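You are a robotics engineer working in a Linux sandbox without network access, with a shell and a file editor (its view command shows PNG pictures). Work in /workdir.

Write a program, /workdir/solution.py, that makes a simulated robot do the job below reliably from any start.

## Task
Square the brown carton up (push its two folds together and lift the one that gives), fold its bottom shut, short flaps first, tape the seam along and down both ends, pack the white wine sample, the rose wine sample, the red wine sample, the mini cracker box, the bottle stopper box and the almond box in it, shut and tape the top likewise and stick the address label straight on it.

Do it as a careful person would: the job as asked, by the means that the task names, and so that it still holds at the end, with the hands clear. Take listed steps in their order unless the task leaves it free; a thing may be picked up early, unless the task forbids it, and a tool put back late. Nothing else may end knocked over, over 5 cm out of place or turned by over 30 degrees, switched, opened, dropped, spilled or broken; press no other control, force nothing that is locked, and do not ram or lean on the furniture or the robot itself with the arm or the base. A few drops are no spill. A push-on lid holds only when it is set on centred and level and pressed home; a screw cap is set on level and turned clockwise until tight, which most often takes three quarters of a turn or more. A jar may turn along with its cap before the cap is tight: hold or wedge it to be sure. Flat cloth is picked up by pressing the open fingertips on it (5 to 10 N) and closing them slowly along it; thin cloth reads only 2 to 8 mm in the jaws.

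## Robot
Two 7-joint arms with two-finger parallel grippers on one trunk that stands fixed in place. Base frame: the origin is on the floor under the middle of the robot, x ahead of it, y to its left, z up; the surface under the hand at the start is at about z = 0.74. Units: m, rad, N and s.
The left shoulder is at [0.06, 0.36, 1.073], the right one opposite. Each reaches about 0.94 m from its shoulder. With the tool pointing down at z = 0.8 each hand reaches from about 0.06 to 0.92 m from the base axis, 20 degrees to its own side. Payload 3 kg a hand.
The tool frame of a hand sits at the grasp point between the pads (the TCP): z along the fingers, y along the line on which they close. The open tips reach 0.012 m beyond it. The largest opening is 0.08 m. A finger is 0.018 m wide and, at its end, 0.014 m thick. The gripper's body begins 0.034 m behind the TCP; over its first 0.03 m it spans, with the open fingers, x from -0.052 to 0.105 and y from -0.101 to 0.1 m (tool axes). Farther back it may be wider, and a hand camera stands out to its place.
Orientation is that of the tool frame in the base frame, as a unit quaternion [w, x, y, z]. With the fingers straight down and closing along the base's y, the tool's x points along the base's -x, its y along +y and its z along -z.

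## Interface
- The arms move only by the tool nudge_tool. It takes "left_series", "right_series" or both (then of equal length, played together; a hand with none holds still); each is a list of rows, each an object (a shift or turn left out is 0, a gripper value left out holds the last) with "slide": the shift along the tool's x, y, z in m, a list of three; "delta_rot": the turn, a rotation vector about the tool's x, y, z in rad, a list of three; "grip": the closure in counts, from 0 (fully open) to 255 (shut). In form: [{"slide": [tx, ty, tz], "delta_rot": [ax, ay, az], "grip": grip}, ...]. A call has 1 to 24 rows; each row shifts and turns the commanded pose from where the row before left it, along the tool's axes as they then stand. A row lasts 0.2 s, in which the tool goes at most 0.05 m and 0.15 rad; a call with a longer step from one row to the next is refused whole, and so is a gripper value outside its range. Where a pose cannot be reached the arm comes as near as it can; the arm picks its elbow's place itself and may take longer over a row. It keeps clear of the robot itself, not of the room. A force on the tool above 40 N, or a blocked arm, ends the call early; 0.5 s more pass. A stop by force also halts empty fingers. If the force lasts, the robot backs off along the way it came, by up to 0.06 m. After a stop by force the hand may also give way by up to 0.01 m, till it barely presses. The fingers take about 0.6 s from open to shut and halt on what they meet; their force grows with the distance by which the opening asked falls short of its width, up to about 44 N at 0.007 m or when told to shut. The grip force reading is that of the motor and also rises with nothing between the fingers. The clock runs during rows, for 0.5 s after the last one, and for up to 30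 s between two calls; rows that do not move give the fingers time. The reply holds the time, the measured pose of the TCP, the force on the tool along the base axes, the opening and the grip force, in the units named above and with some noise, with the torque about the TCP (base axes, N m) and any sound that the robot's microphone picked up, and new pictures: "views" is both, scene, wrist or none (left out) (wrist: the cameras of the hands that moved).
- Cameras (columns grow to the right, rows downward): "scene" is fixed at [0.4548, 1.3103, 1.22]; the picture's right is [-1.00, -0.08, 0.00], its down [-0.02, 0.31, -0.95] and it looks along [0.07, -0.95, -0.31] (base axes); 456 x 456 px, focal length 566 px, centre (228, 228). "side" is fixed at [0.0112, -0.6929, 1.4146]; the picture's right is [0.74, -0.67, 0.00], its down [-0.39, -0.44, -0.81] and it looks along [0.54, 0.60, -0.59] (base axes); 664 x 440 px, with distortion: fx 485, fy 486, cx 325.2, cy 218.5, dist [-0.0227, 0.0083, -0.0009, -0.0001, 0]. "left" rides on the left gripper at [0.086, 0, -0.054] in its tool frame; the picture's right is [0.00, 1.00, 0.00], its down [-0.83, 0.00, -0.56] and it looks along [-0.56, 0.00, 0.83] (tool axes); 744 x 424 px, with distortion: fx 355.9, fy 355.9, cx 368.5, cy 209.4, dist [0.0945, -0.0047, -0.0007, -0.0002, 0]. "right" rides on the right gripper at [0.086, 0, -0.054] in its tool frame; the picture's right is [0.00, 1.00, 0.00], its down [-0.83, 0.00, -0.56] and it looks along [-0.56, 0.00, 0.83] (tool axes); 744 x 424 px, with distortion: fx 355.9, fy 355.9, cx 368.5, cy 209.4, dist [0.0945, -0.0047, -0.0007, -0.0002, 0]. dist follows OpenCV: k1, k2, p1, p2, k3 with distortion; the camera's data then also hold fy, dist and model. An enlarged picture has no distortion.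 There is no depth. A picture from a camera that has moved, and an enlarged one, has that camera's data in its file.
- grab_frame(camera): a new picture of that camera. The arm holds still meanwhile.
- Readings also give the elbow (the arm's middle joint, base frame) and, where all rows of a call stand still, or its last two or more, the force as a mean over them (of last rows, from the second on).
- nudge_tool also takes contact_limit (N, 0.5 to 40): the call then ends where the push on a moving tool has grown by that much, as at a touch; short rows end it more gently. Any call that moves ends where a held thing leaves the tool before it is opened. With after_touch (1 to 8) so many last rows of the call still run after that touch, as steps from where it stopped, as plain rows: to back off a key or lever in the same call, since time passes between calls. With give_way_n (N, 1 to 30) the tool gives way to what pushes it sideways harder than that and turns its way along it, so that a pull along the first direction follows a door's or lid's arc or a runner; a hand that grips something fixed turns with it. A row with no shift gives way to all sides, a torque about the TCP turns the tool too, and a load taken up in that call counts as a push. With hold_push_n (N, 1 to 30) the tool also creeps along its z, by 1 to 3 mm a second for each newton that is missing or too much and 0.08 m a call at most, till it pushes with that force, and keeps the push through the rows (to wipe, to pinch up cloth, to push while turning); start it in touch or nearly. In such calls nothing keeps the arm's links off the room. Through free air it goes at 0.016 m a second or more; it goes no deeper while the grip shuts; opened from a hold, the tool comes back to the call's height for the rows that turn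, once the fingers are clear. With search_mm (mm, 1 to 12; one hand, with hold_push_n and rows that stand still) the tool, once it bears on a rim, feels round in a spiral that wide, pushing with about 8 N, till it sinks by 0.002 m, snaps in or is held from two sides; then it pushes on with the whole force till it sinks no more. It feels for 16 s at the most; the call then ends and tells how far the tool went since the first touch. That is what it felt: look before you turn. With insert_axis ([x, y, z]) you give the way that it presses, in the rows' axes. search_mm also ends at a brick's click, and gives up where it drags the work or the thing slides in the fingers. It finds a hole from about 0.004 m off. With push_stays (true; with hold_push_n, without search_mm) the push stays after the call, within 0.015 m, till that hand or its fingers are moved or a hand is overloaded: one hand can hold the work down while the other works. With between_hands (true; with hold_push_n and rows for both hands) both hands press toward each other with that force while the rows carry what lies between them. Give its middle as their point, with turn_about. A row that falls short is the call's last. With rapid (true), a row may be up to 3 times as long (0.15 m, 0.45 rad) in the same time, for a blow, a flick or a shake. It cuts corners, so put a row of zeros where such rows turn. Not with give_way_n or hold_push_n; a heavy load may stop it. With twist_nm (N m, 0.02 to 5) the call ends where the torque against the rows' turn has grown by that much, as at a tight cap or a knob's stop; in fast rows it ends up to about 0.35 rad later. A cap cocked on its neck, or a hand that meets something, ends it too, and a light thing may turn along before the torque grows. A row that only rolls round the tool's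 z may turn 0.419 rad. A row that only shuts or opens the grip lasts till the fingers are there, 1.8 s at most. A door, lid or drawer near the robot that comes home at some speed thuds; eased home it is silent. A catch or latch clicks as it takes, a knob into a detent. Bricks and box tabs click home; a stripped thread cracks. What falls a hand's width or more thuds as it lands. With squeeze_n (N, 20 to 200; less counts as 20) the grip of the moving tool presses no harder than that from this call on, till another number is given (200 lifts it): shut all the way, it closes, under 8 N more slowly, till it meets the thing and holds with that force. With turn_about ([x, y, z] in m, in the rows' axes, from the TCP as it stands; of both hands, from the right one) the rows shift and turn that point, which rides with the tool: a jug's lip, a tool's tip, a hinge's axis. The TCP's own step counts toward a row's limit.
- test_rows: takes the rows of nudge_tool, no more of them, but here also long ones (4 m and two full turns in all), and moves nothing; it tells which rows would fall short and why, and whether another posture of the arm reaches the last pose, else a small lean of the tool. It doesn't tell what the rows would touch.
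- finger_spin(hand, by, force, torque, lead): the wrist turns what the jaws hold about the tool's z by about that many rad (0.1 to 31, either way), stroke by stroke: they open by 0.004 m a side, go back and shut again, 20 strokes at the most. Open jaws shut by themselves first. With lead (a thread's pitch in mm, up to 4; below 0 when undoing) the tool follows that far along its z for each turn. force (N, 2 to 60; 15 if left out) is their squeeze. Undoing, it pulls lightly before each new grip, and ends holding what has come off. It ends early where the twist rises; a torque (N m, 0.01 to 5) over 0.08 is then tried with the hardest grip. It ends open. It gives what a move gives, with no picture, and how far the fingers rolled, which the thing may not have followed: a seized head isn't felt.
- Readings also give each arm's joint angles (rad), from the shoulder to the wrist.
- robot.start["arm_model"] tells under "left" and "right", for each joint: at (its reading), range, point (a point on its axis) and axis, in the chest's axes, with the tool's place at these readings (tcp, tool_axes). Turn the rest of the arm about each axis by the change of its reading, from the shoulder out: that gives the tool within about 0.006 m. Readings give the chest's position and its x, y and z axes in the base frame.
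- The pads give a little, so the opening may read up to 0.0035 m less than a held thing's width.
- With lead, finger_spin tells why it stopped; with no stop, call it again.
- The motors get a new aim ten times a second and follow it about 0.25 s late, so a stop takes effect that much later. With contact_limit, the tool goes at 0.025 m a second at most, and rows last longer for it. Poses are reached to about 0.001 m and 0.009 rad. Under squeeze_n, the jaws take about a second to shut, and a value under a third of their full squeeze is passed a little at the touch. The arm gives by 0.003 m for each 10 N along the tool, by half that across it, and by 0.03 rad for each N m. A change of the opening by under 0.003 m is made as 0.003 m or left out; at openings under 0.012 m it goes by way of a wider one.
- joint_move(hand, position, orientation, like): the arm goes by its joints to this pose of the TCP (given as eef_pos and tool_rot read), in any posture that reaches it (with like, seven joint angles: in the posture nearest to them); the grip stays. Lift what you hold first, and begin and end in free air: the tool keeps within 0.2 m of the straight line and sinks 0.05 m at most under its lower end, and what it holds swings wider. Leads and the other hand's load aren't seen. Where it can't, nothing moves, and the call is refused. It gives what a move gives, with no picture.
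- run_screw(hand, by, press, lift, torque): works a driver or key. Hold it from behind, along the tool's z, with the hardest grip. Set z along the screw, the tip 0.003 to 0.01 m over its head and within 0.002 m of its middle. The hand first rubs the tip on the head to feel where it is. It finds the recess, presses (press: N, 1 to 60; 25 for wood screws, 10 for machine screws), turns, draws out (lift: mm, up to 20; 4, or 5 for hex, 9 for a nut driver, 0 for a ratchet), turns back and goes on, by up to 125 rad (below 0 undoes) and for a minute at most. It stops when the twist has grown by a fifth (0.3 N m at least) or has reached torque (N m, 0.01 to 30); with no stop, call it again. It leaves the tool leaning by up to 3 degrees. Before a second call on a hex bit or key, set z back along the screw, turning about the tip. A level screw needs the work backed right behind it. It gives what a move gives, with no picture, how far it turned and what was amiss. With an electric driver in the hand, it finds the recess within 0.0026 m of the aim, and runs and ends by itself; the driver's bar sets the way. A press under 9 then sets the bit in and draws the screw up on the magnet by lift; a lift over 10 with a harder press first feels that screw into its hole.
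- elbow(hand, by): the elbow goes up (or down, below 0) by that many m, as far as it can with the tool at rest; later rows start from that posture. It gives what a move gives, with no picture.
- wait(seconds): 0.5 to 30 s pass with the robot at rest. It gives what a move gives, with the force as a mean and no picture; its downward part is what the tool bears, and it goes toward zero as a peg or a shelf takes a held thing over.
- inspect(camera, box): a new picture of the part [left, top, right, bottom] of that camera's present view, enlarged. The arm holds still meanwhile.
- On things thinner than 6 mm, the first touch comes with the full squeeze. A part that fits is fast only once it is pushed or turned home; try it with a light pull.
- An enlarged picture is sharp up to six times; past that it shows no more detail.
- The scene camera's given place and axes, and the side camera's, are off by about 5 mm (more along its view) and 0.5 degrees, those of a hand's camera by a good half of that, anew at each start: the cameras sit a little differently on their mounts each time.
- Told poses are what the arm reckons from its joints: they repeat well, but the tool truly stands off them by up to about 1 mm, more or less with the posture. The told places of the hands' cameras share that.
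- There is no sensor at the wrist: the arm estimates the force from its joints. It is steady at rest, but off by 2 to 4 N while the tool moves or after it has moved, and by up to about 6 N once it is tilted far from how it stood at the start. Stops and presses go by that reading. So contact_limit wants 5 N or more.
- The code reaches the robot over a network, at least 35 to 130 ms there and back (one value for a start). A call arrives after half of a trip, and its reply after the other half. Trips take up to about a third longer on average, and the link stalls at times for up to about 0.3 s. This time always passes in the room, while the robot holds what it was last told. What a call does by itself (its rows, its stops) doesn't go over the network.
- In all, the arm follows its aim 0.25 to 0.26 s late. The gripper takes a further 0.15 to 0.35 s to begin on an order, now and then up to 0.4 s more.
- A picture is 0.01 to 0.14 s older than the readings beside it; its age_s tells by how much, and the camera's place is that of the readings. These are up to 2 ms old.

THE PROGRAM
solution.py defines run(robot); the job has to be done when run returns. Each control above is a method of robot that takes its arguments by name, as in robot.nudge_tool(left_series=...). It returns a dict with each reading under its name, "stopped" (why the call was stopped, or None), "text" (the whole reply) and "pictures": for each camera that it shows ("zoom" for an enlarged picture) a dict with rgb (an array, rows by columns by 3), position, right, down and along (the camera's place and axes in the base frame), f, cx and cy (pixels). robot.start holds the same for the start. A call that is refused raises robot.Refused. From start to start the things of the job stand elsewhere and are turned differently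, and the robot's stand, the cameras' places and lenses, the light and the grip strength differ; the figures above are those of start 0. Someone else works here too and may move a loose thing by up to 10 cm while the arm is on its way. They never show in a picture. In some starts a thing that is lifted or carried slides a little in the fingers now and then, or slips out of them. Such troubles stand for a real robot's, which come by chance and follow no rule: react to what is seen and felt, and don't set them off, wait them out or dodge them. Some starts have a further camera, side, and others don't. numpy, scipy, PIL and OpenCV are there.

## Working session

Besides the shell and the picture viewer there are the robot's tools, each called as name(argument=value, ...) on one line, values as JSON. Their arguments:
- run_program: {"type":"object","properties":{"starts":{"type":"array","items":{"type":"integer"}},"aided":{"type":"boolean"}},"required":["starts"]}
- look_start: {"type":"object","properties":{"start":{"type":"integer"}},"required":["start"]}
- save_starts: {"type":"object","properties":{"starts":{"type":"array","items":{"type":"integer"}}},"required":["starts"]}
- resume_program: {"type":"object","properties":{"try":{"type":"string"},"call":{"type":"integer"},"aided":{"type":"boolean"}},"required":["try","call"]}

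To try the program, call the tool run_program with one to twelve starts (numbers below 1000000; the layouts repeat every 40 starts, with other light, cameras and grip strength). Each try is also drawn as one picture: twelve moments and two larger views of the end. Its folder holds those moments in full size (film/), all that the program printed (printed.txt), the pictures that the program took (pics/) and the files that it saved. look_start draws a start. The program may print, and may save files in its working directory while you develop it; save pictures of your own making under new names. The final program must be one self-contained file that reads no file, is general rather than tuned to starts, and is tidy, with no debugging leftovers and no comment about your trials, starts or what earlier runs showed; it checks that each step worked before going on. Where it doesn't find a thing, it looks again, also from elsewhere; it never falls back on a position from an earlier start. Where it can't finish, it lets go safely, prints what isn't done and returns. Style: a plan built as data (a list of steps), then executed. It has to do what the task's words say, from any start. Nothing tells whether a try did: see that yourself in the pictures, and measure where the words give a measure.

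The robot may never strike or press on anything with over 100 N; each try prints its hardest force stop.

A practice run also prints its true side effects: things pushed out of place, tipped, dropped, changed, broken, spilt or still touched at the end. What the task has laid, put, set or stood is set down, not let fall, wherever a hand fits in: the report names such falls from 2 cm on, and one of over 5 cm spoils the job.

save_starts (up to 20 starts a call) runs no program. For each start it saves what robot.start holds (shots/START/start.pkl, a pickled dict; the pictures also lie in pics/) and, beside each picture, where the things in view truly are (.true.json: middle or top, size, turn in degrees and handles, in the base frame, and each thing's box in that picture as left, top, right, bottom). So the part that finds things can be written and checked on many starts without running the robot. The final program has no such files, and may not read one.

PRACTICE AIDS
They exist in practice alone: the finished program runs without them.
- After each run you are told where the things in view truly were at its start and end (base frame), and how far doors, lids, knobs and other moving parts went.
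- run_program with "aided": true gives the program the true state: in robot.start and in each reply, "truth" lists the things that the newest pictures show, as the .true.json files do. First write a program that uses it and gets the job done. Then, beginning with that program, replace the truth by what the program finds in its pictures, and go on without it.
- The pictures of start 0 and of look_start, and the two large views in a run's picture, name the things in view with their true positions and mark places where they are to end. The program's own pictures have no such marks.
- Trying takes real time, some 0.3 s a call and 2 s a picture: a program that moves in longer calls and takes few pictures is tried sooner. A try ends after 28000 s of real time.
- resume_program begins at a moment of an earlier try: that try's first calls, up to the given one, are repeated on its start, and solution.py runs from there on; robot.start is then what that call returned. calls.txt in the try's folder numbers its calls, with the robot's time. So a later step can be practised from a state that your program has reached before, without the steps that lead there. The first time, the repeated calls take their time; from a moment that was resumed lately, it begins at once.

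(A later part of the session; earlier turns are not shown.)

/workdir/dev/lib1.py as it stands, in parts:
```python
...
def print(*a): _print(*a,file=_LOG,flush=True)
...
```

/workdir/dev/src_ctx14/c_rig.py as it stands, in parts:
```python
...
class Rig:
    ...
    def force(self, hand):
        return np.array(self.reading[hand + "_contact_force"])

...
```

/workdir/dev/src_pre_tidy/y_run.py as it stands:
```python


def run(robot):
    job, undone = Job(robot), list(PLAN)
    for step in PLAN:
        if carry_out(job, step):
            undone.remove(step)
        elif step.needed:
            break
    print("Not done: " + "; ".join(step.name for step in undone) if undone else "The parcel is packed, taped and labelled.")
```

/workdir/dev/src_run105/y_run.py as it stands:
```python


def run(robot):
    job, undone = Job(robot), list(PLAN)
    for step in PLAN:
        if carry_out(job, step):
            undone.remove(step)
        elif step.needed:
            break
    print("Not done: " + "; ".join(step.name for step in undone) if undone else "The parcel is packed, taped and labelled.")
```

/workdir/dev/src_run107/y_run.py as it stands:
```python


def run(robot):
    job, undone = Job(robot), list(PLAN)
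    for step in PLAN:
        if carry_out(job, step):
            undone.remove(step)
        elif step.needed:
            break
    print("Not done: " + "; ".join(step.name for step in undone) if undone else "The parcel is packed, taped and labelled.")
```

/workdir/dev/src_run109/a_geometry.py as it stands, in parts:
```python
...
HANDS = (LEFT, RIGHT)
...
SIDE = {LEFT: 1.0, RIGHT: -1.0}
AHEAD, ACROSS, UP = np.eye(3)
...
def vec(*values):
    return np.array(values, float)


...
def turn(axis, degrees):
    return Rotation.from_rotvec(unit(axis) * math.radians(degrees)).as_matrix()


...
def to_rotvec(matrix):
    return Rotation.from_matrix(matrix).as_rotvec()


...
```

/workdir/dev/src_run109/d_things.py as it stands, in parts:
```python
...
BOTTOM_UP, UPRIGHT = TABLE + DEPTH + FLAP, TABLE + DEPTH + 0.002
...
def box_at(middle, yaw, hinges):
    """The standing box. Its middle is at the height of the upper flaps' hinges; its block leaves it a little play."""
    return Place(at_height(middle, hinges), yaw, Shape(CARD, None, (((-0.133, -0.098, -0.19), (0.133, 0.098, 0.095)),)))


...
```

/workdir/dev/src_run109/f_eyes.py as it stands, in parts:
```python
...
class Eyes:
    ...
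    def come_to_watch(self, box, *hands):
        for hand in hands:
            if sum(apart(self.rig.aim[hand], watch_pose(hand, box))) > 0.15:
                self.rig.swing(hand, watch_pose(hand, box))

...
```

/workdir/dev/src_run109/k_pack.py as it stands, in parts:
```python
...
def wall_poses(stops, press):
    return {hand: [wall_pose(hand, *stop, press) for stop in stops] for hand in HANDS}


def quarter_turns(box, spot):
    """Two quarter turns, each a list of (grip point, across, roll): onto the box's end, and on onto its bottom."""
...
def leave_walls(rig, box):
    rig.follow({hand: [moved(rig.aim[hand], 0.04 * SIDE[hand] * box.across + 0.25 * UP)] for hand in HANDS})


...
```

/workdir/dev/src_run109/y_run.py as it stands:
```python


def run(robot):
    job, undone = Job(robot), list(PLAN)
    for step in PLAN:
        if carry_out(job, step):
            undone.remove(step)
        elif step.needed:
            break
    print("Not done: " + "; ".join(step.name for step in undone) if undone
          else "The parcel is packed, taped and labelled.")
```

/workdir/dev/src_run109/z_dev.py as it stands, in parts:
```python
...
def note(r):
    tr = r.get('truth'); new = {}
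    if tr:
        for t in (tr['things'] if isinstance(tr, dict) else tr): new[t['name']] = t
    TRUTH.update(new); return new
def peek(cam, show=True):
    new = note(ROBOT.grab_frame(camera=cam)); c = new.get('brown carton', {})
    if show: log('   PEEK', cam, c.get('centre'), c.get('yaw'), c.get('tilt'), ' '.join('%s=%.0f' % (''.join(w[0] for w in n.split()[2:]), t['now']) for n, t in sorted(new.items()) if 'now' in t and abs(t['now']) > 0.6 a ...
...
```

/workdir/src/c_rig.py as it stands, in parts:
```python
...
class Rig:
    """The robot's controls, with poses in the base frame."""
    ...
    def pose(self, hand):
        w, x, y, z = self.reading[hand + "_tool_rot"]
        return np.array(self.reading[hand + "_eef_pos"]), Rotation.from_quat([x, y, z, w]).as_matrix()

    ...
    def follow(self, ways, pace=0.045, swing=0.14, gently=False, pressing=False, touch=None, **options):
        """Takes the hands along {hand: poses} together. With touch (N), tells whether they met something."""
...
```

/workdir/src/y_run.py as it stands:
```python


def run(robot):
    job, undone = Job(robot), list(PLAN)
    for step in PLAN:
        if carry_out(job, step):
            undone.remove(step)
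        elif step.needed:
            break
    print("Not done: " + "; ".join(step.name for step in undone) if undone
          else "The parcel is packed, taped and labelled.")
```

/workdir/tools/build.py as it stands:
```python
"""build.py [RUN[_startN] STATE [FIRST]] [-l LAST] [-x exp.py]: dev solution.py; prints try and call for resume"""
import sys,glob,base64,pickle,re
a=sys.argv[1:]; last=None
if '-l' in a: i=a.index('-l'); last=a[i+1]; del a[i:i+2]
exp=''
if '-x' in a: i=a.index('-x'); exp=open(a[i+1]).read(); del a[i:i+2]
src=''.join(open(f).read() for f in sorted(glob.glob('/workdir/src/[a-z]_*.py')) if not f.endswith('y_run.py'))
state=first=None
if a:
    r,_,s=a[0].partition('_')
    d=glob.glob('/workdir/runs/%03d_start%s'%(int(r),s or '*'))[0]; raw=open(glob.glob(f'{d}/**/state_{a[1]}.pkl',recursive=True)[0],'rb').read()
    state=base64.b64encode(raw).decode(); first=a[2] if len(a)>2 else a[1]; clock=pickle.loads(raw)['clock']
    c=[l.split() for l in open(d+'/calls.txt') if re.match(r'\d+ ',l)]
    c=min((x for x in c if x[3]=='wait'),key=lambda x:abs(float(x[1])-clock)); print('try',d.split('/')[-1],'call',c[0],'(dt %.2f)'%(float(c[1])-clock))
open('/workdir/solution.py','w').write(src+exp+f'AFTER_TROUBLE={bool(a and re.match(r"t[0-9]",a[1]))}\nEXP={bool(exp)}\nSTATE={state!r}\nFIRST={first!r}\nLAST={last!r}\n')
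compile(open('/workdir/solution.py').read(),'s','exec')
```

View /workdir/view/a.png

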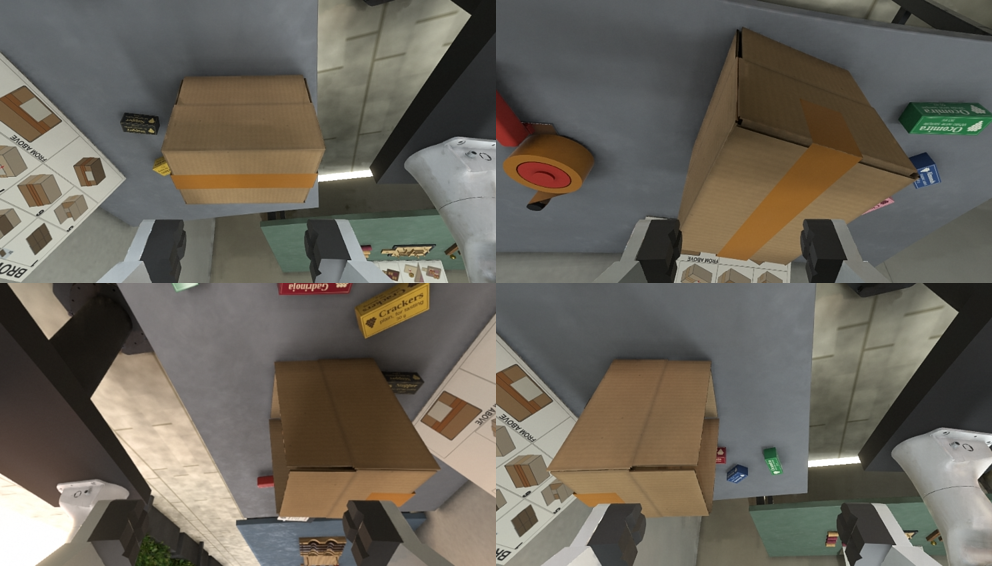

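```bash
cd /workdir && cat > dev/e_peek.py <<'E'
def exp(job):
    r = job.rig.reading
    print(r['text'][:900])
    for cam in ('scene', 'left', 'right'):
        new = note(ROBOT.grab_frame(camera=cam)); c = new.get('brown carton', {})
        print(cam, c.get('centre'), c.get('yaw'), c.get('tilt'))
E
python3 tools/build.py -x dev/e_peek.py
```

```text
(no output)
```

resume_program(try="109_start205", call=208, aided=true)

```text
start 205: the program ran to its end; ended at 436 s after 3 calls; force stops 0; side effects: none; picture: runs/110_start205/film.png
truly, at the start (base frame, m): brown carton middle [0.606, 0.149, 0.742], turned -77.0 degrees; white wine sample middle [0.471, 0.411, 0.758], turned -72.0 degrees; brown carton inside top [0.563, 0.139, 0.828], turned -77.0 degrees; rose wine sample middle [0.709, 0.468, 0.758], turned -19.0 degrees; red wine sample middle [0.872, 0.068, 0.758], turned -150.0 degrees; mini cracker box middle [0.793, 0.328, 0.757], turned 31.0 degrees; bottle stopper box middle [0.814, 0.17, 0.756], turned -12.0 degrees; almond box middle [0.584, 0.495, 0.755], turned 56.0 degrees; address label middle [0.757, -0.42, 0.815], turned -95.0 degrees; brown carton back bottom flap middle [0.552, -0.037, 0.752], turned to 0.0 degrees (shut 90.0, open 0.0); brown carton back wall middle [0.643, -0.017, 0.752], turned to 178.0 degrees (shut 90.0, open 0.0); brown carton right bottom flap middle [0.563, -0.071, 0.745], turned to -0.0 degrees (shut 90.0, open 0.0); brown carton right wall middle [0.651, -0.051, 0.745], turned to 2.0 degrees (shut 90.0, open 0.0); brown carton back top flap middle [0.735, 0.003, 0.752], turned to 0.0 degrees (shut 90.0, open 0.0); brown carton left wall middle [0.599, 0.183, 0.749], turned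 to 2.0 degrees (shut 90.0, open 0.0); brown carton left bottom flap middle [0.511, 0.164, 0.749], turned to 0.0 degrees (shut 90.0, open 0.0)
truly, at the end (base frame, m): brown carton middle [0.623, 0.232, 0.864], turned -91.0 degrees; white wine sample middle [0.471, 0.411, 0.758], turned -72.0 degrees; brown carton inside top [0.666, 0.144, 0.864], turned -91.0 degrees; rose wine sample middle [0.709, 0.468, 0.758], turned -19.0 degrees; red wine sample middle [0.666, 0.375, 0.758], turned -180.0 degrees; mini cracker box middle [0.793, 0.328, 0.757], turned 31.0 degrees; bottle stopper box middle [0.814, 0.17, 0.756], turned -12.0 degrees; almond box middle [0.584, 0.495, 0.755], turned 56.0 degrees; address label middle [0.757, -0.42, 0.815], turned -95.0 degrees; brown carton back wall middle [0.621, 0.058, 0.863], turned to 90.1 degrees (shut 90.0, open 0.0); brown carton front bottom flap middle [0.673, 0.188, 0.864], turned to 90.2 degrees (shut 90.0, open 0.0); brown carton back bottom flap middle [0.672, 0.101, 0.864], turned to 90.2 degrees (shut 90.0, open 0.0); brown carton back top flap middle [0.527, 0.06, 0.863], turned to 0.9 degrees (shut 90.0, open 0.0); brown carton front top flap middle [0.529, 0.232, 0.864], turned to 1.4 degrees (shut 90.0, open 0.0); brown carton right bottom flap middle [0.669, 0.144, 0.942], turned to 89.9 degrees (shut 90.0, open 0.0); brown carton right wall middle [0.622, 0.145, 0.985], turned to 89.9 degrees (shut 90.0, open 0.0)
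truly, parts that move: brown carton back bottom flap turns from 90 (shut) to 0 (open) degrees: 0 at the start, -2.9 to 90.3 on the way, 90.2 at the end; brown carton back wall turns from 90 (shut) to 0 (open) degrees: 178 at the start, 45.1 to 178 on the way, 90.1 at the end; brown carton right bottom flap turns from 90 (shut) to 0 (open) degrees: -0 at the start, -0 to 119.6 on the way, 89.9 at the end; brown carton right wall turns from 90 (shut) to 0 (open) degrees: 2 at the start, 2 to 134.9 on the way, 89.9 at the end; brown carton back top flap turns from 90 (shut) to 0 (open) degrees: 0 at the start, 0 to 1.1 on the way, 0.9 at the end; brown carton left wall turns from 90 (shut) to 0 (open) degrees: 2 at the start, 2 to 112.4 on the way, 89.9 at the end; brown carton left bottom flap turns from 90 (shut) to 0 (open) degrees: 0 at the start, 0 to 120.7 on the way, 90 at the end; brown carton front bottom flap turns from 90 (shut) to 0 (open) degrees: 0 at the start, -1.5 to 90.3 on the way, 90.2 at the end
clock: 435.4
left_eef_pos: [0.6351, 0.276, 0.9234]
left_tool_rot: [0.663, 0.696, -0.25, 0.114]
left_contact_force: [-1.5, 1.2, -2.1]
left_torque: [0.14, -0.21, 0.58]
left_grip_width: 0.0795
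left_gripper_force: 0.1
left_joint angles: [0.11, 0.745, -0.393, 1.752, 1.382, 1.915, 1.641]
left_elbow: [0.3319, 0.3619, 1.2529]
right_eef_pos: [0.6304, 0.0133, 0.9226]
right_tool_rot: [-0.665, 0.698, 0.233, 0.13]
right_contact_force: [1.7, -1.6, -2.3]
right_torque: [0.55, 0.19, 0.39]
right_grip_width: 0.0798
right_gripper_force: 0.0
right_joint angles: [0.031, 0.73, 0.321, 1.78, 1.508, 1.248, 1.714]
right_elbow: [0.328, -0.325, 1.2571]
left joints allow a turn about the tool's z of: [5.236, -0.349]
right joints allow a turn about the tool's z of: [0.349, -5.236]
chest position: [-0.0, -0.0001, 1.0728]
chest axes: [[1.0, 0.0, 0.0], [0.0, 1.0, 0.0], [0.0, 0.0, 1.0]]
scene [0.623, 0.232, 0.864] -91.0 90
left [0.623, 0.232, 0.864] -91.0 90
right [0.623, 0.232, 0.864] -91.0 90
```

```bash
cd /workdir && cat > dev/e_flip.py <<'E'
def exp(job):
    rig = job.rig
    box = box_at(vec(0.5778, 0.1457), -1.05, BOTTOM_UP); spot = box_at(vec(0.57, 0.14), 0, BOTTOM_UP)
    first, stops = quarter_turns(box, spot)
    middle, across, roll = stops[-1]
    _c = Rig.call
    def call(self, control, **a):
        s = _c(self, control, **a); peek('scene'); return s
    Rig.call = call
    rig.follow(wall_poses(stops[:1], -0.03))
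    rig.follow(wall_poses(stops[:1], 0.004), pace=0.004, pressing=True)
    rig.follow(wall_poses(stops[1:-1] + [(middle + 0.012 * UP, across, roll)], 0.004),
               pace=0.02, swing=0.1, gently=True, pressing=True)
    rig.follow(wall_poses([(middle - 0.002 * UP, across, roll)], 0.004), pace=0.002, pressing=True)
    rig.follow(wall_poses(stops[-1:], -0.03), pace=0.006)
    leave_walls(rig, spot)
E
python3 tools/build.py -x dev/e_flip.py
```

```text
(no output)
```

resume_program(try="109_start205", call=208, aided=true)

```text
start 205: the program ran to its end; ended at 457 s after 14 calls; force stops 0; side effects: none; picture: runs/111_start205/film.png
truly, at the start (base frame, m): brown carton middle [0.606, 0.149, 0.742], turned -77.0 degrees; white wine sample middle [0.471, 0.411, 0.758], turned -72.0 degrees; brown carton inside top [0.563, 0.139, 0.828], turned -77.0 degrees; rose wine sample middle [0.709, 0.468, 0.758], turned -19.0 degrees; red wine sample middle [0.872, 0.068, 0.758], turned -150.0 degrees; mini cracker box middle [0.793, 0.328, 0.757], turned 31.0 degrees; bottle stopper box middle [0.814, 0.17, 0.756], turned -12.0 degrees; almond box middle [0.584, 0.495, 0.755], turned 56.0 degrees; address label middle [0.757, -0.42, 0.815], turned -95.0 degrees; brown carton back bottom flap middle [0.552, -0.037, 0.752], turned to 0.0 degrees (shut 90.0, open 0.0); brown carton back wall middle [0.643, -0.017, 0.752], turned to 178.0 degrees (shut 90.0, open 0.0); brown carton right bottom flap middle [0.563, -0.071, 0.745], turned to -0.0 degrees (shut 90.0, open 0.0); brown carton right wall middle [0.651, -0.051, 0.745], turned to 2.0 degrees (shut 90.0, open 0.0); brown carton back top flap middle [0.735, 0.003, 0.752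], turned to 0.0 degrees (shut 90.0, open 0.0); brown carton left wall middle [0.599, 0.183, 0.749], turned to 2.0 degrees (shut 90.0, open 0.0); brown carton left bottom flap middle [0.511, 0.164, 0.749], turned to 0.0 degrees (shut 90.0, open 0.0)
truly, at the end (base frame, m): brown carton middle [0.571, 0.228, 0.792], turned 0.0 degrees; white wine sample middle [0.471, 0.411, 0.758], turned -72.0 degrees; rose wine sample middle [0.709, 0.468, 0.758], turned -19.0 degrees; red wine sample middle [0.666, 0.375, 0.758], turned -180.0 degrees; mini cracker box middle [0.793, 0.328, 0.757], turned 31.0 degrees; bottle stopper box middle [0.814, 0.17, 0.756], turned -12.0 degrees; almond box middle [0.584, 0.495, 0.755], turned 56.0 degrees; address label middle [0.757, -0.42, 0.815], turned -95.0 degrees; brown carton front top flap middle [0.571, 0.226, 0.886], turned to 1.4 degrees (shut 90.0, open 0.0); brown carton back top flap middle [0.57, 0.054, 0.886], turned to 0.9 degrees (shut 90.0, open 0.0); brown carton right top flap middle [0.692, 0.14, 0.882], turned to 0.0 degrees (shut 90.0, open 0.0); brown carton back wall middle [0.57, 0.054, 0.792], turned to 90.1 degrees (shut 90.0, open 0.0); brown carton left top flap middle [0.449, 0.141, 0.882], turned to 0.0 degrees (shut 90.0, open 0.0); brown carton right wall middle [0.692, 0.14, 0.792], turned to 89.9 degrees (shut 90.0, open 0.0); brown carton front bottom flap middle [0.571, 0.184, 0.742], turned to 90.2 degrees (shut 90.0, open 0.0); brown carton back bottom flap middle [0.571, 0.097, 0.742], turned to 90.1 degrees (shut 90.0, open 0.0)
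truly, parts that move: brown carton back bottom flap turns from 90 (shut) to 0 (open) degrees: 0 at the start, 0 to 90.2 on the way, 90.1 at the end; brown carton back wall turns from 90 (shut) to 0 (open) degrees: 178 at the start, 90.1 to 178 on the way, 90.1 at the end; brown carton right bottom flap turns from 90 (shut) to 0 (open) degrees: -0 at the start, -0 to 89.9 on the way, 89.9 at the end; brown carton right wall turns from 90 (shut) to 0 (open) degrees: 2 at the start, 2 to 89.9 on the way, 89.9 at the end; brown carton back top flap turns from 90 (shut) to 0 (open) degrees: 0 at the start, 0 to 0.9 on the way, 0.9 at the end; brown carton left wall turns from 90 (shut) to 0 (open) degrees: 2 at the start, 2 to 2 on the way, 2 at the end; brown carton left bottom flap turns from 90 (shut) to 0 (open) degrees: 0 at the start, 0 to 0 on the way, 0 at the end; brown carton front bottom flap turns from 90 (shut) to 0 (open) degrees: 90.2 at the start, 90.2 to 90.2 on the way, 90.2 at the end
```

```bash
cd /workdir && cat runs/111_start205/log.txt | cut -c1-170; cat runs/111_start205/calls.txt | tail -16
```

```text
.439.8 l [0.588 0.277 0.923] e [0 0 0] 0.01 F [ 0  3 -2] w0.080  
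.439.8 r [0.582 0.014 0.922] e [ 0  0 -1] 0.00 F [ 0 -3  0] w0.080  
   PEEK scene [0.623, 0.232, 0.864] -91.0 90 bbf=90 btf=1 fbf=90 ftf=1 rw=90
 442.3 l [0.586 0.248 0.923] e [0 4 0] 0.00 F [ 0 10 -1] w0.080  
 442.3 r [0.583 0.044 0.924] e [ 0 -4  1] 0.00 F [  0 -11   0] w0.080  
   PEEK scene [0.623, 0.232, 0.864] -92.0 90 bbf=90 btf=1 fbf=90 ftf=1 rw=90
 447.7 l [0.63  0.242 0.992] e [0 5 0] 0.01 F [ 0 11 -2] w0.080  
 447.7 r [0.631 0.038 0.991] e [ 1 -4 -1] 0.00 F [  1 -13  -2] w0.080  
   PEEK scene [0.571, 0.228, 0.955] 0.0 91 bbf=90 btf=1 fbf=90 ftf=1 rbf=90 rw=90
 450.8 l [0.63  0.242 0.842] e [0 4 0] 0.01 F [-2 10 -2] w0.080  
 450.8 r [0.63  0.038 0.842] e [ 1 -4 -1] 0.00 F [  0 -10  -1] w0.080  
   PEEK scene [0.571, 0.228, 0.804] 0.0 91 bbf=90 btf=1 fbf=90 ftf=1 rbf=90 rw=90
 452.8 l [0.63  0.242 0.829] e [0 5 1] 0.00 F [ 0 10  0] w0.080  
 452.8 r [0.631 0.038 0.831] e [ 1 -4  3] 0.00 F [  0 -10   5] w0.080  
   PEEK scene [0.571, 0.228, 0.792] 0.0 90 bbf=90 btf=1 fbf=90 ftf=1 rbf=90 rw=90
.454.7 l [0.63  0.272 0.829] e [ 0  1 -1] 0.00 F [ 0  1 -2] w0.080  
.454.7 r [0.629 0.008 0.83 ] e [-1  0  0] 0.00 F [-1 -3 -3] w0.080  
   PEEK scene [0.571, 0.228, 0.792] 0.0 90 bbf=90 btf=1 fbf=90 ftf=1 rbf=90 rw=90
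.456.6 l [0.631 0.312 1.08 ] e [ 1 -1  0] 0.01 F [ 0  3 -1] w0.080  
.456.6 r [ 0.628 -0.032  1.08 ] e [-1  1  0] 0.00 F [ 1 -2 -1] w0.080  
   PEEK scene [0.571, 0.228, 0.792] 0.0 90 bbf=90 btf=1 fbf=90 ftf=1 rw=90
207 433.7 s nudge_tool
208 435.4 s nudge_tool
209 439.8 s nudge_tool
210 439.9 s grab_frame
211 442.3 s nudge_tool
212 442.3 s grab_frame
213 447.7 s nudge_tool
214 447.8 s grab_frame
215 450.8 s nudge_tool
216 450.8 s grab_frame
217 452.8 s nudge_tool
218 452.9 s grab_frame
219 454.7 s nudge_tool
220 454.8 s grab_frame
221 456.6 s nudge_tool
222 456.6 s grab_frame
```

```bash
cd /workdir && cat > dev/e_peek.py <<'E'
def exp(job):
    r = job.rig.reading
    log(r['text'][:700])
    peek('scene')
    spot = box_at(vec(0.57, 0.14), 0, UPRIGHT)
    for hand in HANDS:
        job.eyes.come_to_watch(spot, hand); peek('scene')
E
python3 tools/build.py -x dev/e_peek.py
```

```text
(no output)
```

resume_program(try="109_start205", call=215, aided=true)

```text
start 205: the program ran to its end; ended at 465 s after 5 calls; force stops 0; side effects: none; picture: runs/112_start205/film.png
truly, at the start (base frame, m): brown carton middle [0.606, 0.149, 0.742], turned -77.0 degrees; white wine sample middle [0.471, 0.411, 0.758], turned -72.0 degrees; brown carton inside top [0.563, 0.139, 0.828], turned -77.0 degrees; rose wine sample middle [0.709, 0.468, 0.758], turned -19.0 degrees; red wine sample middle [0.872, 0.068, 0.758], turned -150.0 degrees; mini cracker box middle [0.793, 0.328, 0.757], turned 31.0 degrees; bottle stopper box middle [0.814, 0.17, 0.756], turned -12.0 degrees; almond box middle [0.584, 0.495, 0.755], turned 56.0 degrees; address label middle [0.757, -0.42, 0.815], turned -95.0 degrees; brown carton back bottom flap middle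 [0.552, -0.037, 0.752], turned to 0.0 degrees (shut 90.0, open 0.0); brown carton back wall middle [0.643, -0.017, 0.752], turned to 178.0 degrees (shut 90.0, open 0.0); brown carton right bottom flap middle [0.563, -0.071, 0.745], turned to -0.0 degrees (shut 90.0, open 0.0); brown carton right wall middle [0.651, -0.051, 0.745], turned to 2.0 degrees (shut 90.0, open 0.0); brown carton back top flap middle [0.735, 0.003, 0.752], turned to 0.0 degrees (shut 90.0, open 0.0); brown carton left wall middle [0.599, 0.183, 0.749], turned to 2.0 degrees (shut 90.0, open 0.0); brown carton left bottom flap middle [0.511, 0.164, 0.749], turned to 0.0 degrees (shut 90.0, open 0.0)
truly, at the end (base frame, m): brown carton middle [0.762, 0.229, 0.864], turned -89.0 degrees; white wine sample middle [0.471, 0.411, 0.758], turned -72.0 degrees; brown carton inside top [0.808, 0.143, 0.864], turned -89.0 degrees; rose wine sample middle [0.709, 0.468, 0.758], turned -19.0 degrees; red wine sample middle [0.666, 0.375, 0.758], turned -180.0 degrees; mini cracker box middle [0.793, 0.328, 0.757], turned 31.0 degrees; bottle stopper box middle [0.878, 0.179, 0.756], turned -3.0 degrees; almond box middle [0.584, 0.495, 0.755], turned 56.0 degrees; address label middle [0.757, -0.42, 0.815], turned -95.0 degrees; brown carton right top flap middle [0.674, 0.14, 0.985], turned to 0.0 degrees (shut 90.0, open 0.0); brown carton front top flap middle [0.668, 0.226, 0.864], turned to 1.4 degrees (shut 90.0, open 0.0); brown carton back top flap middle [0.671, 0.054, 0.863], turned to 1.4 degrees (shut 90.0, open 0.0); brown carton right wall middle [0.764, 0.141, 0.985], turned to 89.9 degrees (shut 90.0, open 0.0); brown carton back wall middle [0.765, 0.055, 0.863], turned to 90.1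 degrees (shut 90.0, open 0.0); brown carton right bottom flap middle [0.81, 0.143, 0.942], turned to 89.9 degrees (shut 90.0, open 0.0); red tape gun middle [0.756, -0.185, 0.769], turned 15.0 degrees
truly, parts that move: brown carton back bottom flap turns from 90 (shut) to 0 (open) degrees: 0 at the start, 0 to 90.2 on the way, 90.1 at the end; brown carton back wall turns from 90 (shut) to 0 (open) degrees: 178 at the start, 90.1 to 178 on the way, 90.1 at the end; brown carton right bottom flap turns from 90 (shut) to 0 (open) degrees: -0 at the start, -0 to 89.9 on the way, 89.9 at the end; brown carton right wall turns from 90 (shut) to 0 (open) degrees: 2 at the start, 2 to 89.9 on the way, 89.9 at the end; brown carton back top flap turns from 90 (shut) to 0 (open) degrees: 0 at the start, 0 to 2.2 on the way, 1.4 at the end; brown carton left wall turns from 90 (shut) to 0 (open) degrees: 2 at the start, 2 to 2 on the way, 2 at the end; brown carton left bottom flap turns from 90 (shut) to 0 (open) degrees: 0 at the start, 0 to 0 on the way, 0 at the end; brown carton front bottom flap turns from 90 (shut) to 0 (open) degrees: 90.2 at the start, 90.2 to 90.2 on the way, 90.2 at the end
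```

```bash
cd /workdir && cat runs/112_start205/log.txt | cut -c1-170
```

```text
clock: 456.1
left_eef_pos: [0.6289, 0.3118, 1.0794]
left_tool_rot: [0.457, 0.543, -0.541, 0.452]
left_contact_force: [0.4, 2.0, -1.9]
left_torque: [0.1, -0.26, 0.34]
left_grip_width: 0.0795
left_gripper_force: 0.1
left_joint angles: [0.127, 0.337, -0.459, 1.939, 1.347, 1.789, 0.833]
left_elbow: [0.2369, 0.3739, 1.3469]
right_eef_pos: [0.6318, -0.0324, 1.0782]
right_tool_rot: [-0.456, 0.542, 0.544, 0.451]
right_contact_force: [1.3, -1.2, -3.0]
right_torque: [0.4, 0.01, 0.35]
right_grip_width: 0.0798
right_gripper_force: 0.0
right_joint angles: [-0.03, 0.316, 0.321, 1.96, 1.525, 1.187, 0.904]
right_elbow: [0.233, -0.339, 1.3491]
left joints allow a turn about the tool's z of: [4.363, -1.222]
r
   PEEK scene [0.762, 0.229, 0.864] -89.0 90 btf=1 fbf=90 ftf=1 rbf=90 rw=90
 460.5 l [0.57 0.41 1.12] jm [ 0.04 -0.11 -0.22  2.07  0.24  1.24 -1.83] 
   PEEK scene [0.762, 0.229, 0.864] -89.0 90 bbf=90 btf=1 ftf=1 rbf=90 rw=90
 464.4 r [ 0.57 -0.13  1.12] jm [ 0.03 -0.05  0.32  2.03  0.29  1.09 -1.35] 
   PEEK scene [0.762, 0.229, 0.864] -89.0 90 btf=1 ftf=1 rbf=90 rw=90
```

```bash
cd /workdir && cat > dev/e_peek.py <<'E'
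def exp(job):
    r = job.rig.reading
    log([l for l in r['text'].split('\n') if re.match('clock|.*eef_pos|.*contact_force|.*heard|.*stop', l)])
    peek('scene')
E
python3 tools/build.py -x dev/e_peek.py
```

```text
(no output)
```

resume_program(try="109_start205", call=211, aided=true)

```text
start 205: the program ran to its end; ended at 448 s after 1 calls; force stops 0; side effects: parcel is still touched; parcel back is still touched; parcel back top is still touched; parcel front top is still touched; picture: runs/113_start205/film.png
truly, at the start (base frame, m): brown carton middle [0.606, 0.149, 0.742], turned -77.0 degrees; white wine sample middle [0.471, 0.411, 0.758], turned -72.0 degrees; brown carton inside top [0.563, 0.139, 0.828], turned -77.0 degrees; rose wine sample middle [0.709, 0.468, 0.758], turned -19.0 degrees; red wine sample middle [0.872, 0.068, 0.758], turned -150.0 degrees; mini cracker box middle [0.793, 0.328, 0.757], turned 31.0 degrees; bottle stopper box middle [0.814, 0.17, 0.756], turned -12.0 degrees; almond box middle [0.584, 0.495, 0.755], turned 56.0 degrees; address label middle [0.757, -0.42, 0.815], turned -95.0 degrees; brown carton back bottom flap middle [0.552, -0.037, 0.752], turned to 0.0 degrees (shut 90.0, open 0.0); brown carton back wall middle [0.643, -0.017, 0.752], turned to 178.0 degrees (shut 90.0, open 0.0); brown carton right bottom flap middle [0.563, -0.071, 0.745], turned to -0.0 degrees (shut 90.0, open 0.0); brown carton right wall middle [0.651, -0.051, 0.745], turned to 2.0 degrees (shut 90.0, open 0.0); brown carton back top flap middle [0.735, 0.003, 0.752], turned to 0.0 degrees (shut 90.0, open 0.0); brown carton left wall middle [0.599, 0.183, 0.749], turned to 2.0 degrees (shut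 90.0, open 0.0); brown carton left bottom flap middle [0.511, 0.164, 0.749], turned to 0.0 degrees (shut 90.0, open 0.0)
truly, at the end (base frame, m): brown carton middle [0.726, 0.227, 0.885], turned 172.0 degrees; white wine sample middle [0.471, 0.411, 0.758], turned -72.0 degrees; brown carton inside top [0.771, 0.141, 0.887], turned 172.0 degrees; rose wine sample middle [0.709, 0.468, 0.758], turned -19.0 degrees; red wine sample middle [0.666, 0.375, 0.758], turned -180.0 degrees; mini cracker box middle [0.793, 0.328, 0.757], turned 31.0 degrees; bottle stopper box middle [0.878, 0.179, 0.756], turned -3.0 degrees; almond box middle [0.584, 0.495, 0.755], turned 56.0 degrees; address label middle [0.757, -0.42, 0.815], turned -95.0 degrees; brown carton right top flap middle [0.634, 0.14, 1.006], turned to 0.0 degrees (shut 90.0, open 0.0); brown carton back top flap middle [0.634, 0.054, 0.884], turned to 1.0 degrees (shut 90.0, open 0.0); brown carton front top flap middle [0.632, 0.226, 0.883], turned to 1.4 degrees (shut 90.0, open 0.0); brown carton right wall middle [0.724, 0.141, 1.008], turned to 89.9 degrees (shut 90.0, open 0.0); brown carton back wall middle [0.728, 0.054, 0.886], turned to 90.1 degrees (shut 90.0, open 0.0); brown carton right bottom flap middle [0.772, 0.141, 0.965], turned to 89.9 degrees (shut 90.0, open 0.0); brown carton back bottom flap middle [0.778, 0.097, 0.887], turned to 90.2 degrees (shut 90.0, open 0.0)
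truly, parts that move: brown carton back bottom flap turns from 90 (shut) to 0 (open) degrees: 0 at the start, 0 to 90.2 on the way, 90.2 at the end; brown carton back wall turns from 90 (shut) to 0 (open) degrees: 178 at the start, 90.1 to 178 on the way, 90.1 at the end; brown carton right bottom flap turns from 90 (shut) to 0 (open) degrees: -0 at the start, -0 to 89.9 on the way, 89.9 at the end; brown carton right wall turns from 90 (shut) to 0 (open) degrees: 2 at the start, 2 to 89.9 on the way, 89.9 at the end; brown carton back top flap turns from 90 (shut) to 0 (open) degrees: 0 at the start, 0 to 1 on the way, 1 at the end; brown carton left wall turns from 90 (shut) to 0 (open) degrees: 2 at the start, 2 to 2 on the way, 2 at the end; brown carton left bottom flap turns from 90 (shut) to 0 (open) degrees: 0 at the start, 0 to 0 on the way, 0 at the end; brown carton front bottom flap turns from 90 (shut) to 0 (open) degrees: 90.2 at the start, 90.2 to 90.2 on the way, 90.2 at the end
```

```bash
cd /workdir && cat runs/113_start205/log.txt | cut -c1-400
```

```text
['clock: 447.6', 'left_eef_pos: [0.63, 0.2421, 0.9911]', 'left_contact_force: [-1.6, 8.4, -0.9]', 'right_eef_pos: [0.6321, 0.0387, 0.9906]', 'right_contact_force: [-0.3, -10.4, -2.0]']
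   PEEK scene [0.729, 0.227, 0.887] 176.0 90 bbf=90 btf=1 ftf=1 rbf=90 rw=90
```

resume_program(try="109_start205", call=209, aided=true)

```text
start 205: the program ran to its end; ended at 440 s after 1 calls; force stops 0; side effects: none; picture: runs/114_start205/film.png
truly, at the start (base frame, m): brown carton middle [0.606, 0.149, 0.742], turned -77.0 degrees; white wine sample middle [0.471, 0.411, 0.758], turned -72.0 degrees; brown carton inside top [0.563, 0.139, 0.828], turned -77.0 degrees; rose wine sample middle [0.709, 0.468, 0.758], turned -19.0 degrees; red wine sample middle [0.872, 0.068, 0.758], turned -150.0 degrees; mini cracker box middle [0.793, 0.328, 0.757], turned 31.0 degrees; bottle stopper box middle [0.814, 0.17, 0.756], turned -12.0 degrees; almond box middle [0.584, 0.495, 0.755], turned 56.0 degrees; address label middle [0.757, -0.42, 0.815], turned -95.0 degrees; brown carton back bottom flap middle [0.552, -0.037, 0.752], turned to 0.0 degrees (shut 90.0, open 0.0); brown carton back wall middle [0.643, -0.017, 0.752], turned to 178.0 degrees (shut 90.0, open 0.0); brown carton right bottom flap middle [0.563, -0.071, 0.745], turned to -0.0 degrees (shut 90.0, open 0.0); brown carton right wall middle [0.651, -0.051, 0.745], turned to 2.0 degrees (shut 90.0, open 0.0); brown carton back top flap middle [0.735, 0.003, 0.752], turned to 0.0 degrees (shut 90.0, open 0.0); brown carton left wall middle [0.599, 0.183, 0.749], turned to 2.0 degrees (shut 90.0, open 0.0); brown carton left bottom flap middle [0.511, 0.164, 0.749], turned to 0.0 degrees (shut 90.0, open 0.0)
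truly, at the end (base frame, m): brown carton middle [0.623, 0.232, 0.864], turned -91.0 degrees; white wine sample middle [0.471, 0.411, 0.758], turned -72.0 degrees; brown carton inside top [0.666, 0.144, 0.864], turned -91.0 degrees; rose wine sample middle [0.709, 0.468, 0.758], turned -19.0 degrees; red wine sample middle [0.666, 0.375, 0.758], turned -180.0 degrees; mini cracker box middle [0.793, 0.328, 0.757], turned 31.0 degrees; bottle stopper box middle [0.814, 0.17, 0.756], turned -12.0 degrees; almond box middle [0.584, 0.495, 0.755], turned 56.0 degrees; address label middle [0.757, -0.42, 0.815], turned -95.0 degrees; brown carton back wall middle [0.621, 0.058, 0.863], turned to 90.1 degrees (shut 90.0, open 0.0); brown carton back top flap middle [0.527, 0.06, 0.863], turned to 0.9 degrees (shut 90.0, open 0.0); brown carton front top flap middle [0.529, 0.232, 0.864], turned to 1.4 degrees (shut 90.0, open 0.0); brown carton front bottom flap middle [0.673, 0.188, 0.864], turned to 90.2 degrees (shut 90.0, open 0.0); brown carton back bottom flap middle [0.672, 0.101, 0.864], turned to 90.2 degrees (shut 90.0, open 0.0); brown carton right wall middle [0.622, 0.145, 0.985], turned to 89.9 degrees (shut 90.0, open 0.0); brown carton right top flap middle [0.532, 0.146, 0.985], turned to 0.0 degrees (shut 90.0, open 0.0)
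truly, parts that move: brown carton back bottom flap turns from 90 (shut) to 0 (open) degrees: 0 at the start, 0 to 90.2 on the way, 90.2 at the end; brown carton back wall turns from 90 (shut) to 0 (open) degrees: 178 at the start, 90.1 to 178 on the way, 90.1 at the end; brown carton right bottom flap turns from 90 (shut) to 0 (open) degrees: -0 at the start, -0 to 89.9 on the way, 89.9 at the end; brown carton right wall turns from 90 (shut) to 0 (open) degrees: 2 at the start, 2 to 89.9 on the way, 89.9 at the end; brown carton back top flap turns from 90 (shut) to 0 (open) degrees: 0 at the start, 0 to 0.9 on the way, 0.9 at the end; brown carton left wall turns from 90 (shut) to 0 (open) degrees: 2 at the start, 2 to 2 on the way, 2 at the end; brown carton left bottom flap turns from 90 (shut) to 0 (open) degrees: 0 at the start, 0 to 0 on the way, 0 at the end; brown carton front bottom flap turns from 90 (shut) to 0 (open) degrees: 90.2 at the start, 90.2 to 90.2 on the way, 90.2 at the end
```

```bash
cd /workdir && cat runs/114_start205/log.txt | cut -c1-400
```

```text
['clock: 439.8', 'left_eef_pos: [0.5859, 0.2781, 0.9223]', 'left_contact_force: [-0.6, 2.7, -2.3]', 'right_eef_pos: [0.58, 0.0149, 0.9225]', 'right_contact_force: [0.3, -3.6, 0.0]']
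   PEEK scene [0.623, 0.232, 0.864] -91.0 90 bbf=90 btf=1 fbf=90 ftf=1 rw=90
```

resume_program(try="109_start205", call=210, aided=true)

```text
start 205: the program ran to its end; ended at 442 s after 1 calls; force stops 0; side effects: parcel is still touched; parcel back is still touched; picture: runs/115_start205/film.png
truly, at the start (base frame, m): brown carton middle [0.606, 0.149, 0.742], turned -77.0 degrees; white wine sample middle [0.471, 0.411, 0.758], turned -72.0 degrees; brown carton inside top [0.563, 0.139, 0.828], turned -77.0 degrees; rose wine sample middle [0.709, 0.468, 0.758], turned -19.0 degrees; red wine sample middle [0.872, 0.068, 0.758], turned -150.0 degrees; mini cracker box middle [0.793, 0.328, 0.757], turned 31.0 degrees; bottle stopper box middle [0.814, 0.17, 0.756], turned -12.0 degrees; almond box middle [0.584, 0.495, 0.755], turned 56.0 degrees; address label middle [0.757, -0.42, 0.815], turned -95.0 degrees; brown carton back bottom flap middle [0.552, -0.037, 0.752], turned to 0.0 degrees (shut 90.0, open 0.0); brown carton back wall middle [0.643, -0.017, 0.752], turned to 178.0 degrees (shut 90.0, open 0.0); brown carton right bottom flap middle [0.563, -0.071, 0.745], turned to -0.0 degrees (shut 90.0, open 0.0); brown carton right wall middle [0.651, -0.051, 0.745], turned to 2.0 degrees (shut 90.0, open 0.0); brown carton back top flap middle [0.735, 0.003, 0.752], turned to 0.0 degrees (shut 90.0, open 0.0); brown carton left wall middle [0.599, 0.183, 0.749], turned to 2.0 degrees (shut 90.0, open 0.0); brown carton left bottom flap middle [0.511, 0.164, 0.749], turned to 0.0 degrees (shut 90.0, open 0.0)
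truly, at the end (base frame, m): brown carton middle [0.624, 0.233, 0.864], turned -95.0 degrees; white wine sample middle [0.471, 0.411, 0.758], turned -72.0 degrees; brown carton inside top [0.668, 0.146, 0.864], turned -95.0 degrees; rose wine sample middle [0.709, 0.468, 0.758], turned -19.0 degrees; red wine sample middle [0.666, 0.375, 0.758], turned -180.0 degrees; mini cracker box middle [0.793, 0.328, 0.757], turned 31.0 degrees; bottle stopper box middle [0.814, 0.17, 0.756], turned -12.0 degrees; almond box middle [0.584, 0.495, 0.755], turned 56.0 degrees; address label middle [0.757, -0.42, 0.815], turned -95.0 degrees; brown carton back wall middle [0.622, 0.06, 0.863], turned to 90.1 degrees (shut 90.0, open 0.0); brown carton back top flap middle [0.528, 0.061, 0.863], turned to 0.9 degrees (shut 90.0, open 0.0); brown carton front top flap middle [0.53, 0.233, 0.864], turned to 1.4 degrees (shut 90.0, open 0.0); brown carton front bottom flap middle [0.674, 0.19, 0.864], turned to 90.2 degrees (shut 90.0, open 0.0); brown carton back bottom flap middle [0.673, 0.102, 0.864], turned to 90.2 degrees (shut 90.0, open 0.0); brown carton right wall middle [0.623, 0.146, 0.985], turned to 89.9 degrees (shut 90.0, open 0.0); brown carton right top flap middle [0.533, 0.147, 0.985], turned to 0.0 degrees (shut 90.0, open 0.0)
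truly, parts that move: brown carton back bottom flap turns from 90 (shut) to 0 (open) degrees: 0 at the start, 0 to 90.2 on the way, 90.2 at the end; brown carton back wall turns from 90 (shut) to 0 (open) degrees: 178 at the start, 90.1 to 178 on the way, 90.1 at the end; brown carton right bottom flap turns from 90 (shut) to 0 (open) degrees: -0 at the start, -0 to 89.9 on the way, 89.9 at the end; brown carton right wall turns from 90 (shut) to 0 (open) degrees: 2 at the start, 2 to 89.9 on the way, 89.9 at the end; brown carton back top flap turns from 90 (shut) to 0 (open) degrees: 0 at the start, 0 to 0.9 on the way, 0.9 at the end; brown carton left wall turns from 90 (shut) to 0 (open) degrees: 2 at the start, 2 to 2 on the way, 2 at the end; brown carton left bottom flap turns from 90 (shut) to 0 (open) degrees: 0 at the start, 0 to 0 on the way, 0 at the end; brown carton front bottom flap turns from 90 (shut) to 0 (open) degrees: 90.2 at the start, 90.2 to 90.2 on the way, 90.2 at the end
```

```bash
cd /workdir && cat runs/115_start205/log.txt | cut -c1-400
```

```text
['clock: 442.2', 'left_eef_pos: [0.5849, 0.2485, 0.922]', 'left_contact_force: [-0.6, 10.0, -0.8]', 'right_eef_pos: [0.5823, 0.0445, 0.9224]', 'right_contact_force: [-1.0, -11.6, 1.4]']
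   PEEK scene [0.624, 0.233, 0.864] -92.0 90 bbf=90 btf=1 fbf=90 ftf=1 rw=90
```

```bash
cd /workdir && cat > dev/e_flip.py <<'E'
def exp(job):
    rig = job.rig
    box = box_at(vec(0.5762, 0.1462), -1.05, BOTTOM_UP); spot = box_at(vec(0.57, 0.14), 0, BOTTOM_UP)
    first, stops = quarter_turns(box, spot)
    middle, across, roll = stops[-1]
    for h, way in wall_poses(stops[:1], 0.004).items():
        log(h, np.round(1000 * (rig.pose(h)[0] - way[0][0]), 1), np.round(np.degrees(to_rotvec(way[0][1].T @ rig.pose(h)[1])), 2), rig.reading[h + '_torque'])
        rig.aim[h] = way[0]
    _c = Rig.call
    def call(self, control, **a):
        s = _c(self, control, **a)
        for h in HANDS: log('   ', h, np.round(np.degrees(to_rotvec(rig.aim[h][1].T @ rig.pose(h)[1])), 2), rig.reading[h + '_torque'])
        peek('scene'); return s
    Rig.call = call
    rig.follow(wall_poses(stops[1:-1] + [(middle + 0.012 * UP, across, roll)], 0.004),
               pace=0.02, swing=0.1, gently=True, pressing=True)
E
python3 tools/build.py -x dev/e_flip.py
```

```text
(no output)
```

resume_program(try="109_start205", call=210, aided=true)

```text
start 205: the program ran to its end; ended at 451 s after 4 calls; force stops 0; side effects: parcel is still touched; parcel back is still touched; picture: runs/116_start205/film.png
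truly, at the start (base frame, m): brown carton middle [0.606, 0.149, 0.742], turned -77.0 degrees; white wine sample middle [0.471, 0.411, 0.758], turned -72.0 degrees; brown carton inside top [0.563, 0.139, 0.828], turned -77.0 degrees; rose wine sample middle [0.709, 0.468, 0.758], turned -19.0 degrees; red wine sample middle [0.872, 0.068, 0.758], turned -150.0 degrees; mini cracker box middle [0.793, 0.328, 0.757], turned 31.0 degrees; bottle stopper box middle [0.814, 0.17, 0.756], turned -12.0 degrees; almond box middle [0.584, 0.495, 0.755], turned 56.0 degrees; address label middle [0.757, -0.42, 0.815], turned -95.0 degrees; brown carton back bottom flap middle [0.552, -0.037, 0.752], turned to 0.0 degrees (shut 90.0, open 0.0); brown carton back wall middle [0.643, -0.017, 0.752], turned to 178.0 degrees (shut 90.0, open 0.0); brown carton right bottom flap middle [0.563, -0.071, 0.745], turned to -0.0 degrees (shut 90.0, open 0.0); brown carton right wall middle [0.651, -0.051, 0.745], turned to 2.0 degrees (shut 90.0, open 0.0); brown carton back top flap middle [0.735, 0.003, 0.752], turned to 0.0 degrees (shut 90.0, open 0.0); brown carton left wall middle [0.599, 0.183, 0.749], turned to 2.0 degrees (shut 90.0, open 0.0); brown carton left bottom flap middle [0.511, 0.164, 0.749], turned to 0.0 degrees (shut 90.0, open 0.0)
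truly, at the end (base frame, m): brown carton middle [0.571, 0.228, 0.802], turned 0.0 degrees; white wine sample middle [0.471, 0.411, 0.758], turned -72.0 degrees; rose wine sample middle [0.709, 0.468, 0.758], turned -19.0 degrees; red wine sample middle [0.666, 0.375, 0.758], turned -180.0 degrees; mini cracker box middle [0.793, 0.328, 0.757], turned 31.0 degrees; bottle stopper box middle [0.814, 0.17, 0.756], turned -12.0 degrees; almond box middle [0.584, 0.495, 0.755], turned 56.0 degrees; address label middle [0.757, -0.42, 0.815], turned -95.0 degrees; brown carton back wall middle [0.571, 0.054, 0.8], turned to 90.1 degrees (shut 90.0, open 0.0); brown carton back top flap middle [0.571, 0.054, 0.894], turned to 0.9 degrees (shut 90.0, open 0.0); brown carton front top flap middle [0.571, 0.226, 0.896], turned to 1.4 degrees (shut 90.0, open 0.0); brown carton front bottom flap middle [0.571, 0.185, 0.751], turned to 90.2 degrees (shut 90.0, open 0.0); brown carton back bottom flap middle [0.571, 0.098, 0.75], turned to 90.2 degrees (shut 90.0, open 0.0); brown carton right wall middle [0.693, 0.141, 0.801], turned to 89.9 degrees (shut 90.0, open 0.0); brown carton right top flap middle [0.693, 0.14, 0.891], turned to 0.0 degrees (shut 90.0, open 0.0); brown carton right bottom flap middle [0.65, 0.141, 0.754], turned to 89.9 degrees (shut 90.0, open 0.0)
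truly, parts that move: brown carton back bottom flap turns from 90 (shut) to 0 (open) degrees: 0 at the start, 0 to 90.2 on the way, 90.2 at the end; brown carton back wall turns from 90 (shut) to 0 (open) degrees: 178 at the start, 90.1 to 178 on the way, 90.1 at the end; brown carton right bottom flap turns from 90 (shut) to 0 (open) degrees: -0 at the start, -0 to 89.9 on the way, 89.9 at the end; brown carton right wall turns from 90 (shut) to 0 (open) degrees: 2 at the start, 2 to 89.9 on the way, 89.9 at the end; brown carton back top flap turns from 90 (shut) to 0 (open) degrees: 0 at the start, 0 to 0.9 on the way, 0.9 at the end; brown carton left wall turns from 90 (shut) to 0 (open) degrees: 2 at the start, 2 to 2 on the way, 2 at the end; brown carton left bottom flap turns from 90 (shut) to 0 (open) degrees: 0 at the start, 0 to 0 on the way, 0 at the end; brown carton front bottom flap turns from 90 (shut) to 0 (open) degrees: 90.2 at the start, 90.2 to 90.2 on the way, 90.2 at the end
```

```bash
cd /workdir && cat runs/116_start205/log.txt | cut -c1-200
```

```text
left [-0.   4.6 -0.5] [-0.17  0.11 -0.07] [0.28, -0.12, 0.3]
right [ 1.  -3.8 -0.1] [-0.09 -0.07 -0.07] [0.35, -0.05, 0.38]
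 447.6 l [0.631 0.243 0.992] e [1 5 0] 0.00 F [-2  9 -1] w0.080  
 447.6 r [0.631 0.038 0.991] e [ 1 -4 -1] 0.01 F [ -1 -12  -2] w0.080  
    left [-0.19 -0.04 -0.16] [0.24, -0.22, 0.65]
    right [ 0.13 -0.21  0.22] [0.35, -0.08, 0.13]
   PEEK scene [0.572, 0.228, 0.953] 0.0 91 bbf=90 btf=1 fbf=90 ftf=1 rbf=90 rw=90
 450.6 l [0.63  0.242 0.841] e [ 0  4 -1] 0.00 F [-1  9 -1] w0.080  
 450.6 r [0.63  0.038 0.84 ] e [ 0 -4 -2] 0.01 F [ 0 -8 -1] w0.080  
    left [-0.24  0.02 -0.09] [0.15, -0.24, 0.58]
    right [ 0.02 -0.33  0.23] [0.37, -0.08, 0.31]
   PEEK scene [0.571, 0.228, 0.802] 0.0 91 bbf=90 btf=1 fbf=90 ftf=1 rbf=90 rw=90
```

```bash
cd /workdir && cat > dev/e_flip.py <<'E'
def exp(job):
    rig = job.rig
    box = box_at(vec(0.5762, 0.1462), -1.05, BOTTOM_UP); spot = box_at(vec(0.57, 0.14), 0, BOTTOM_UP)
    first, stops = quarter_turns(box, spot)
    def poses(stops, press, toe):
        return {h: [(p, R @ turn(AHEAD, SIDE[h] * toe)) for p, R in way] for h, way in wall_poses(stops, press).items()}
    for h, way in wall_poses(stops[:1], 0.004).items(): rig.aim[h] = way[0]
    for press, toe in ((0.006, 0), (0.006, 0.7), (0.006, 1.5), (0.006, 2.5), (0.004, 0.7), (0.004, 1.5), (0.004, 2.5), (0.006, -0.3), (0.004, -0.15), (0.004, -0.3), (0.004, -0.6)):
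        for part in (stops[1:4], stops[2:0:-1]):
            rig.follow(poses(part, press, toe), pace=0.02, swing=0.1, gently=True, pressing=True)
            c = note(ROBOT.grab_frame(camera='scene')).get('brown carton', {})
            print(press, toe, [(rig.reading[h + '_torque'], round(rig.force(h)[1])) for h in HANDS], c.get('centre'), c.get('tilt'))
E
python3 tools/build.py -x dev/e_flip.py
```

```text
(no output)
```

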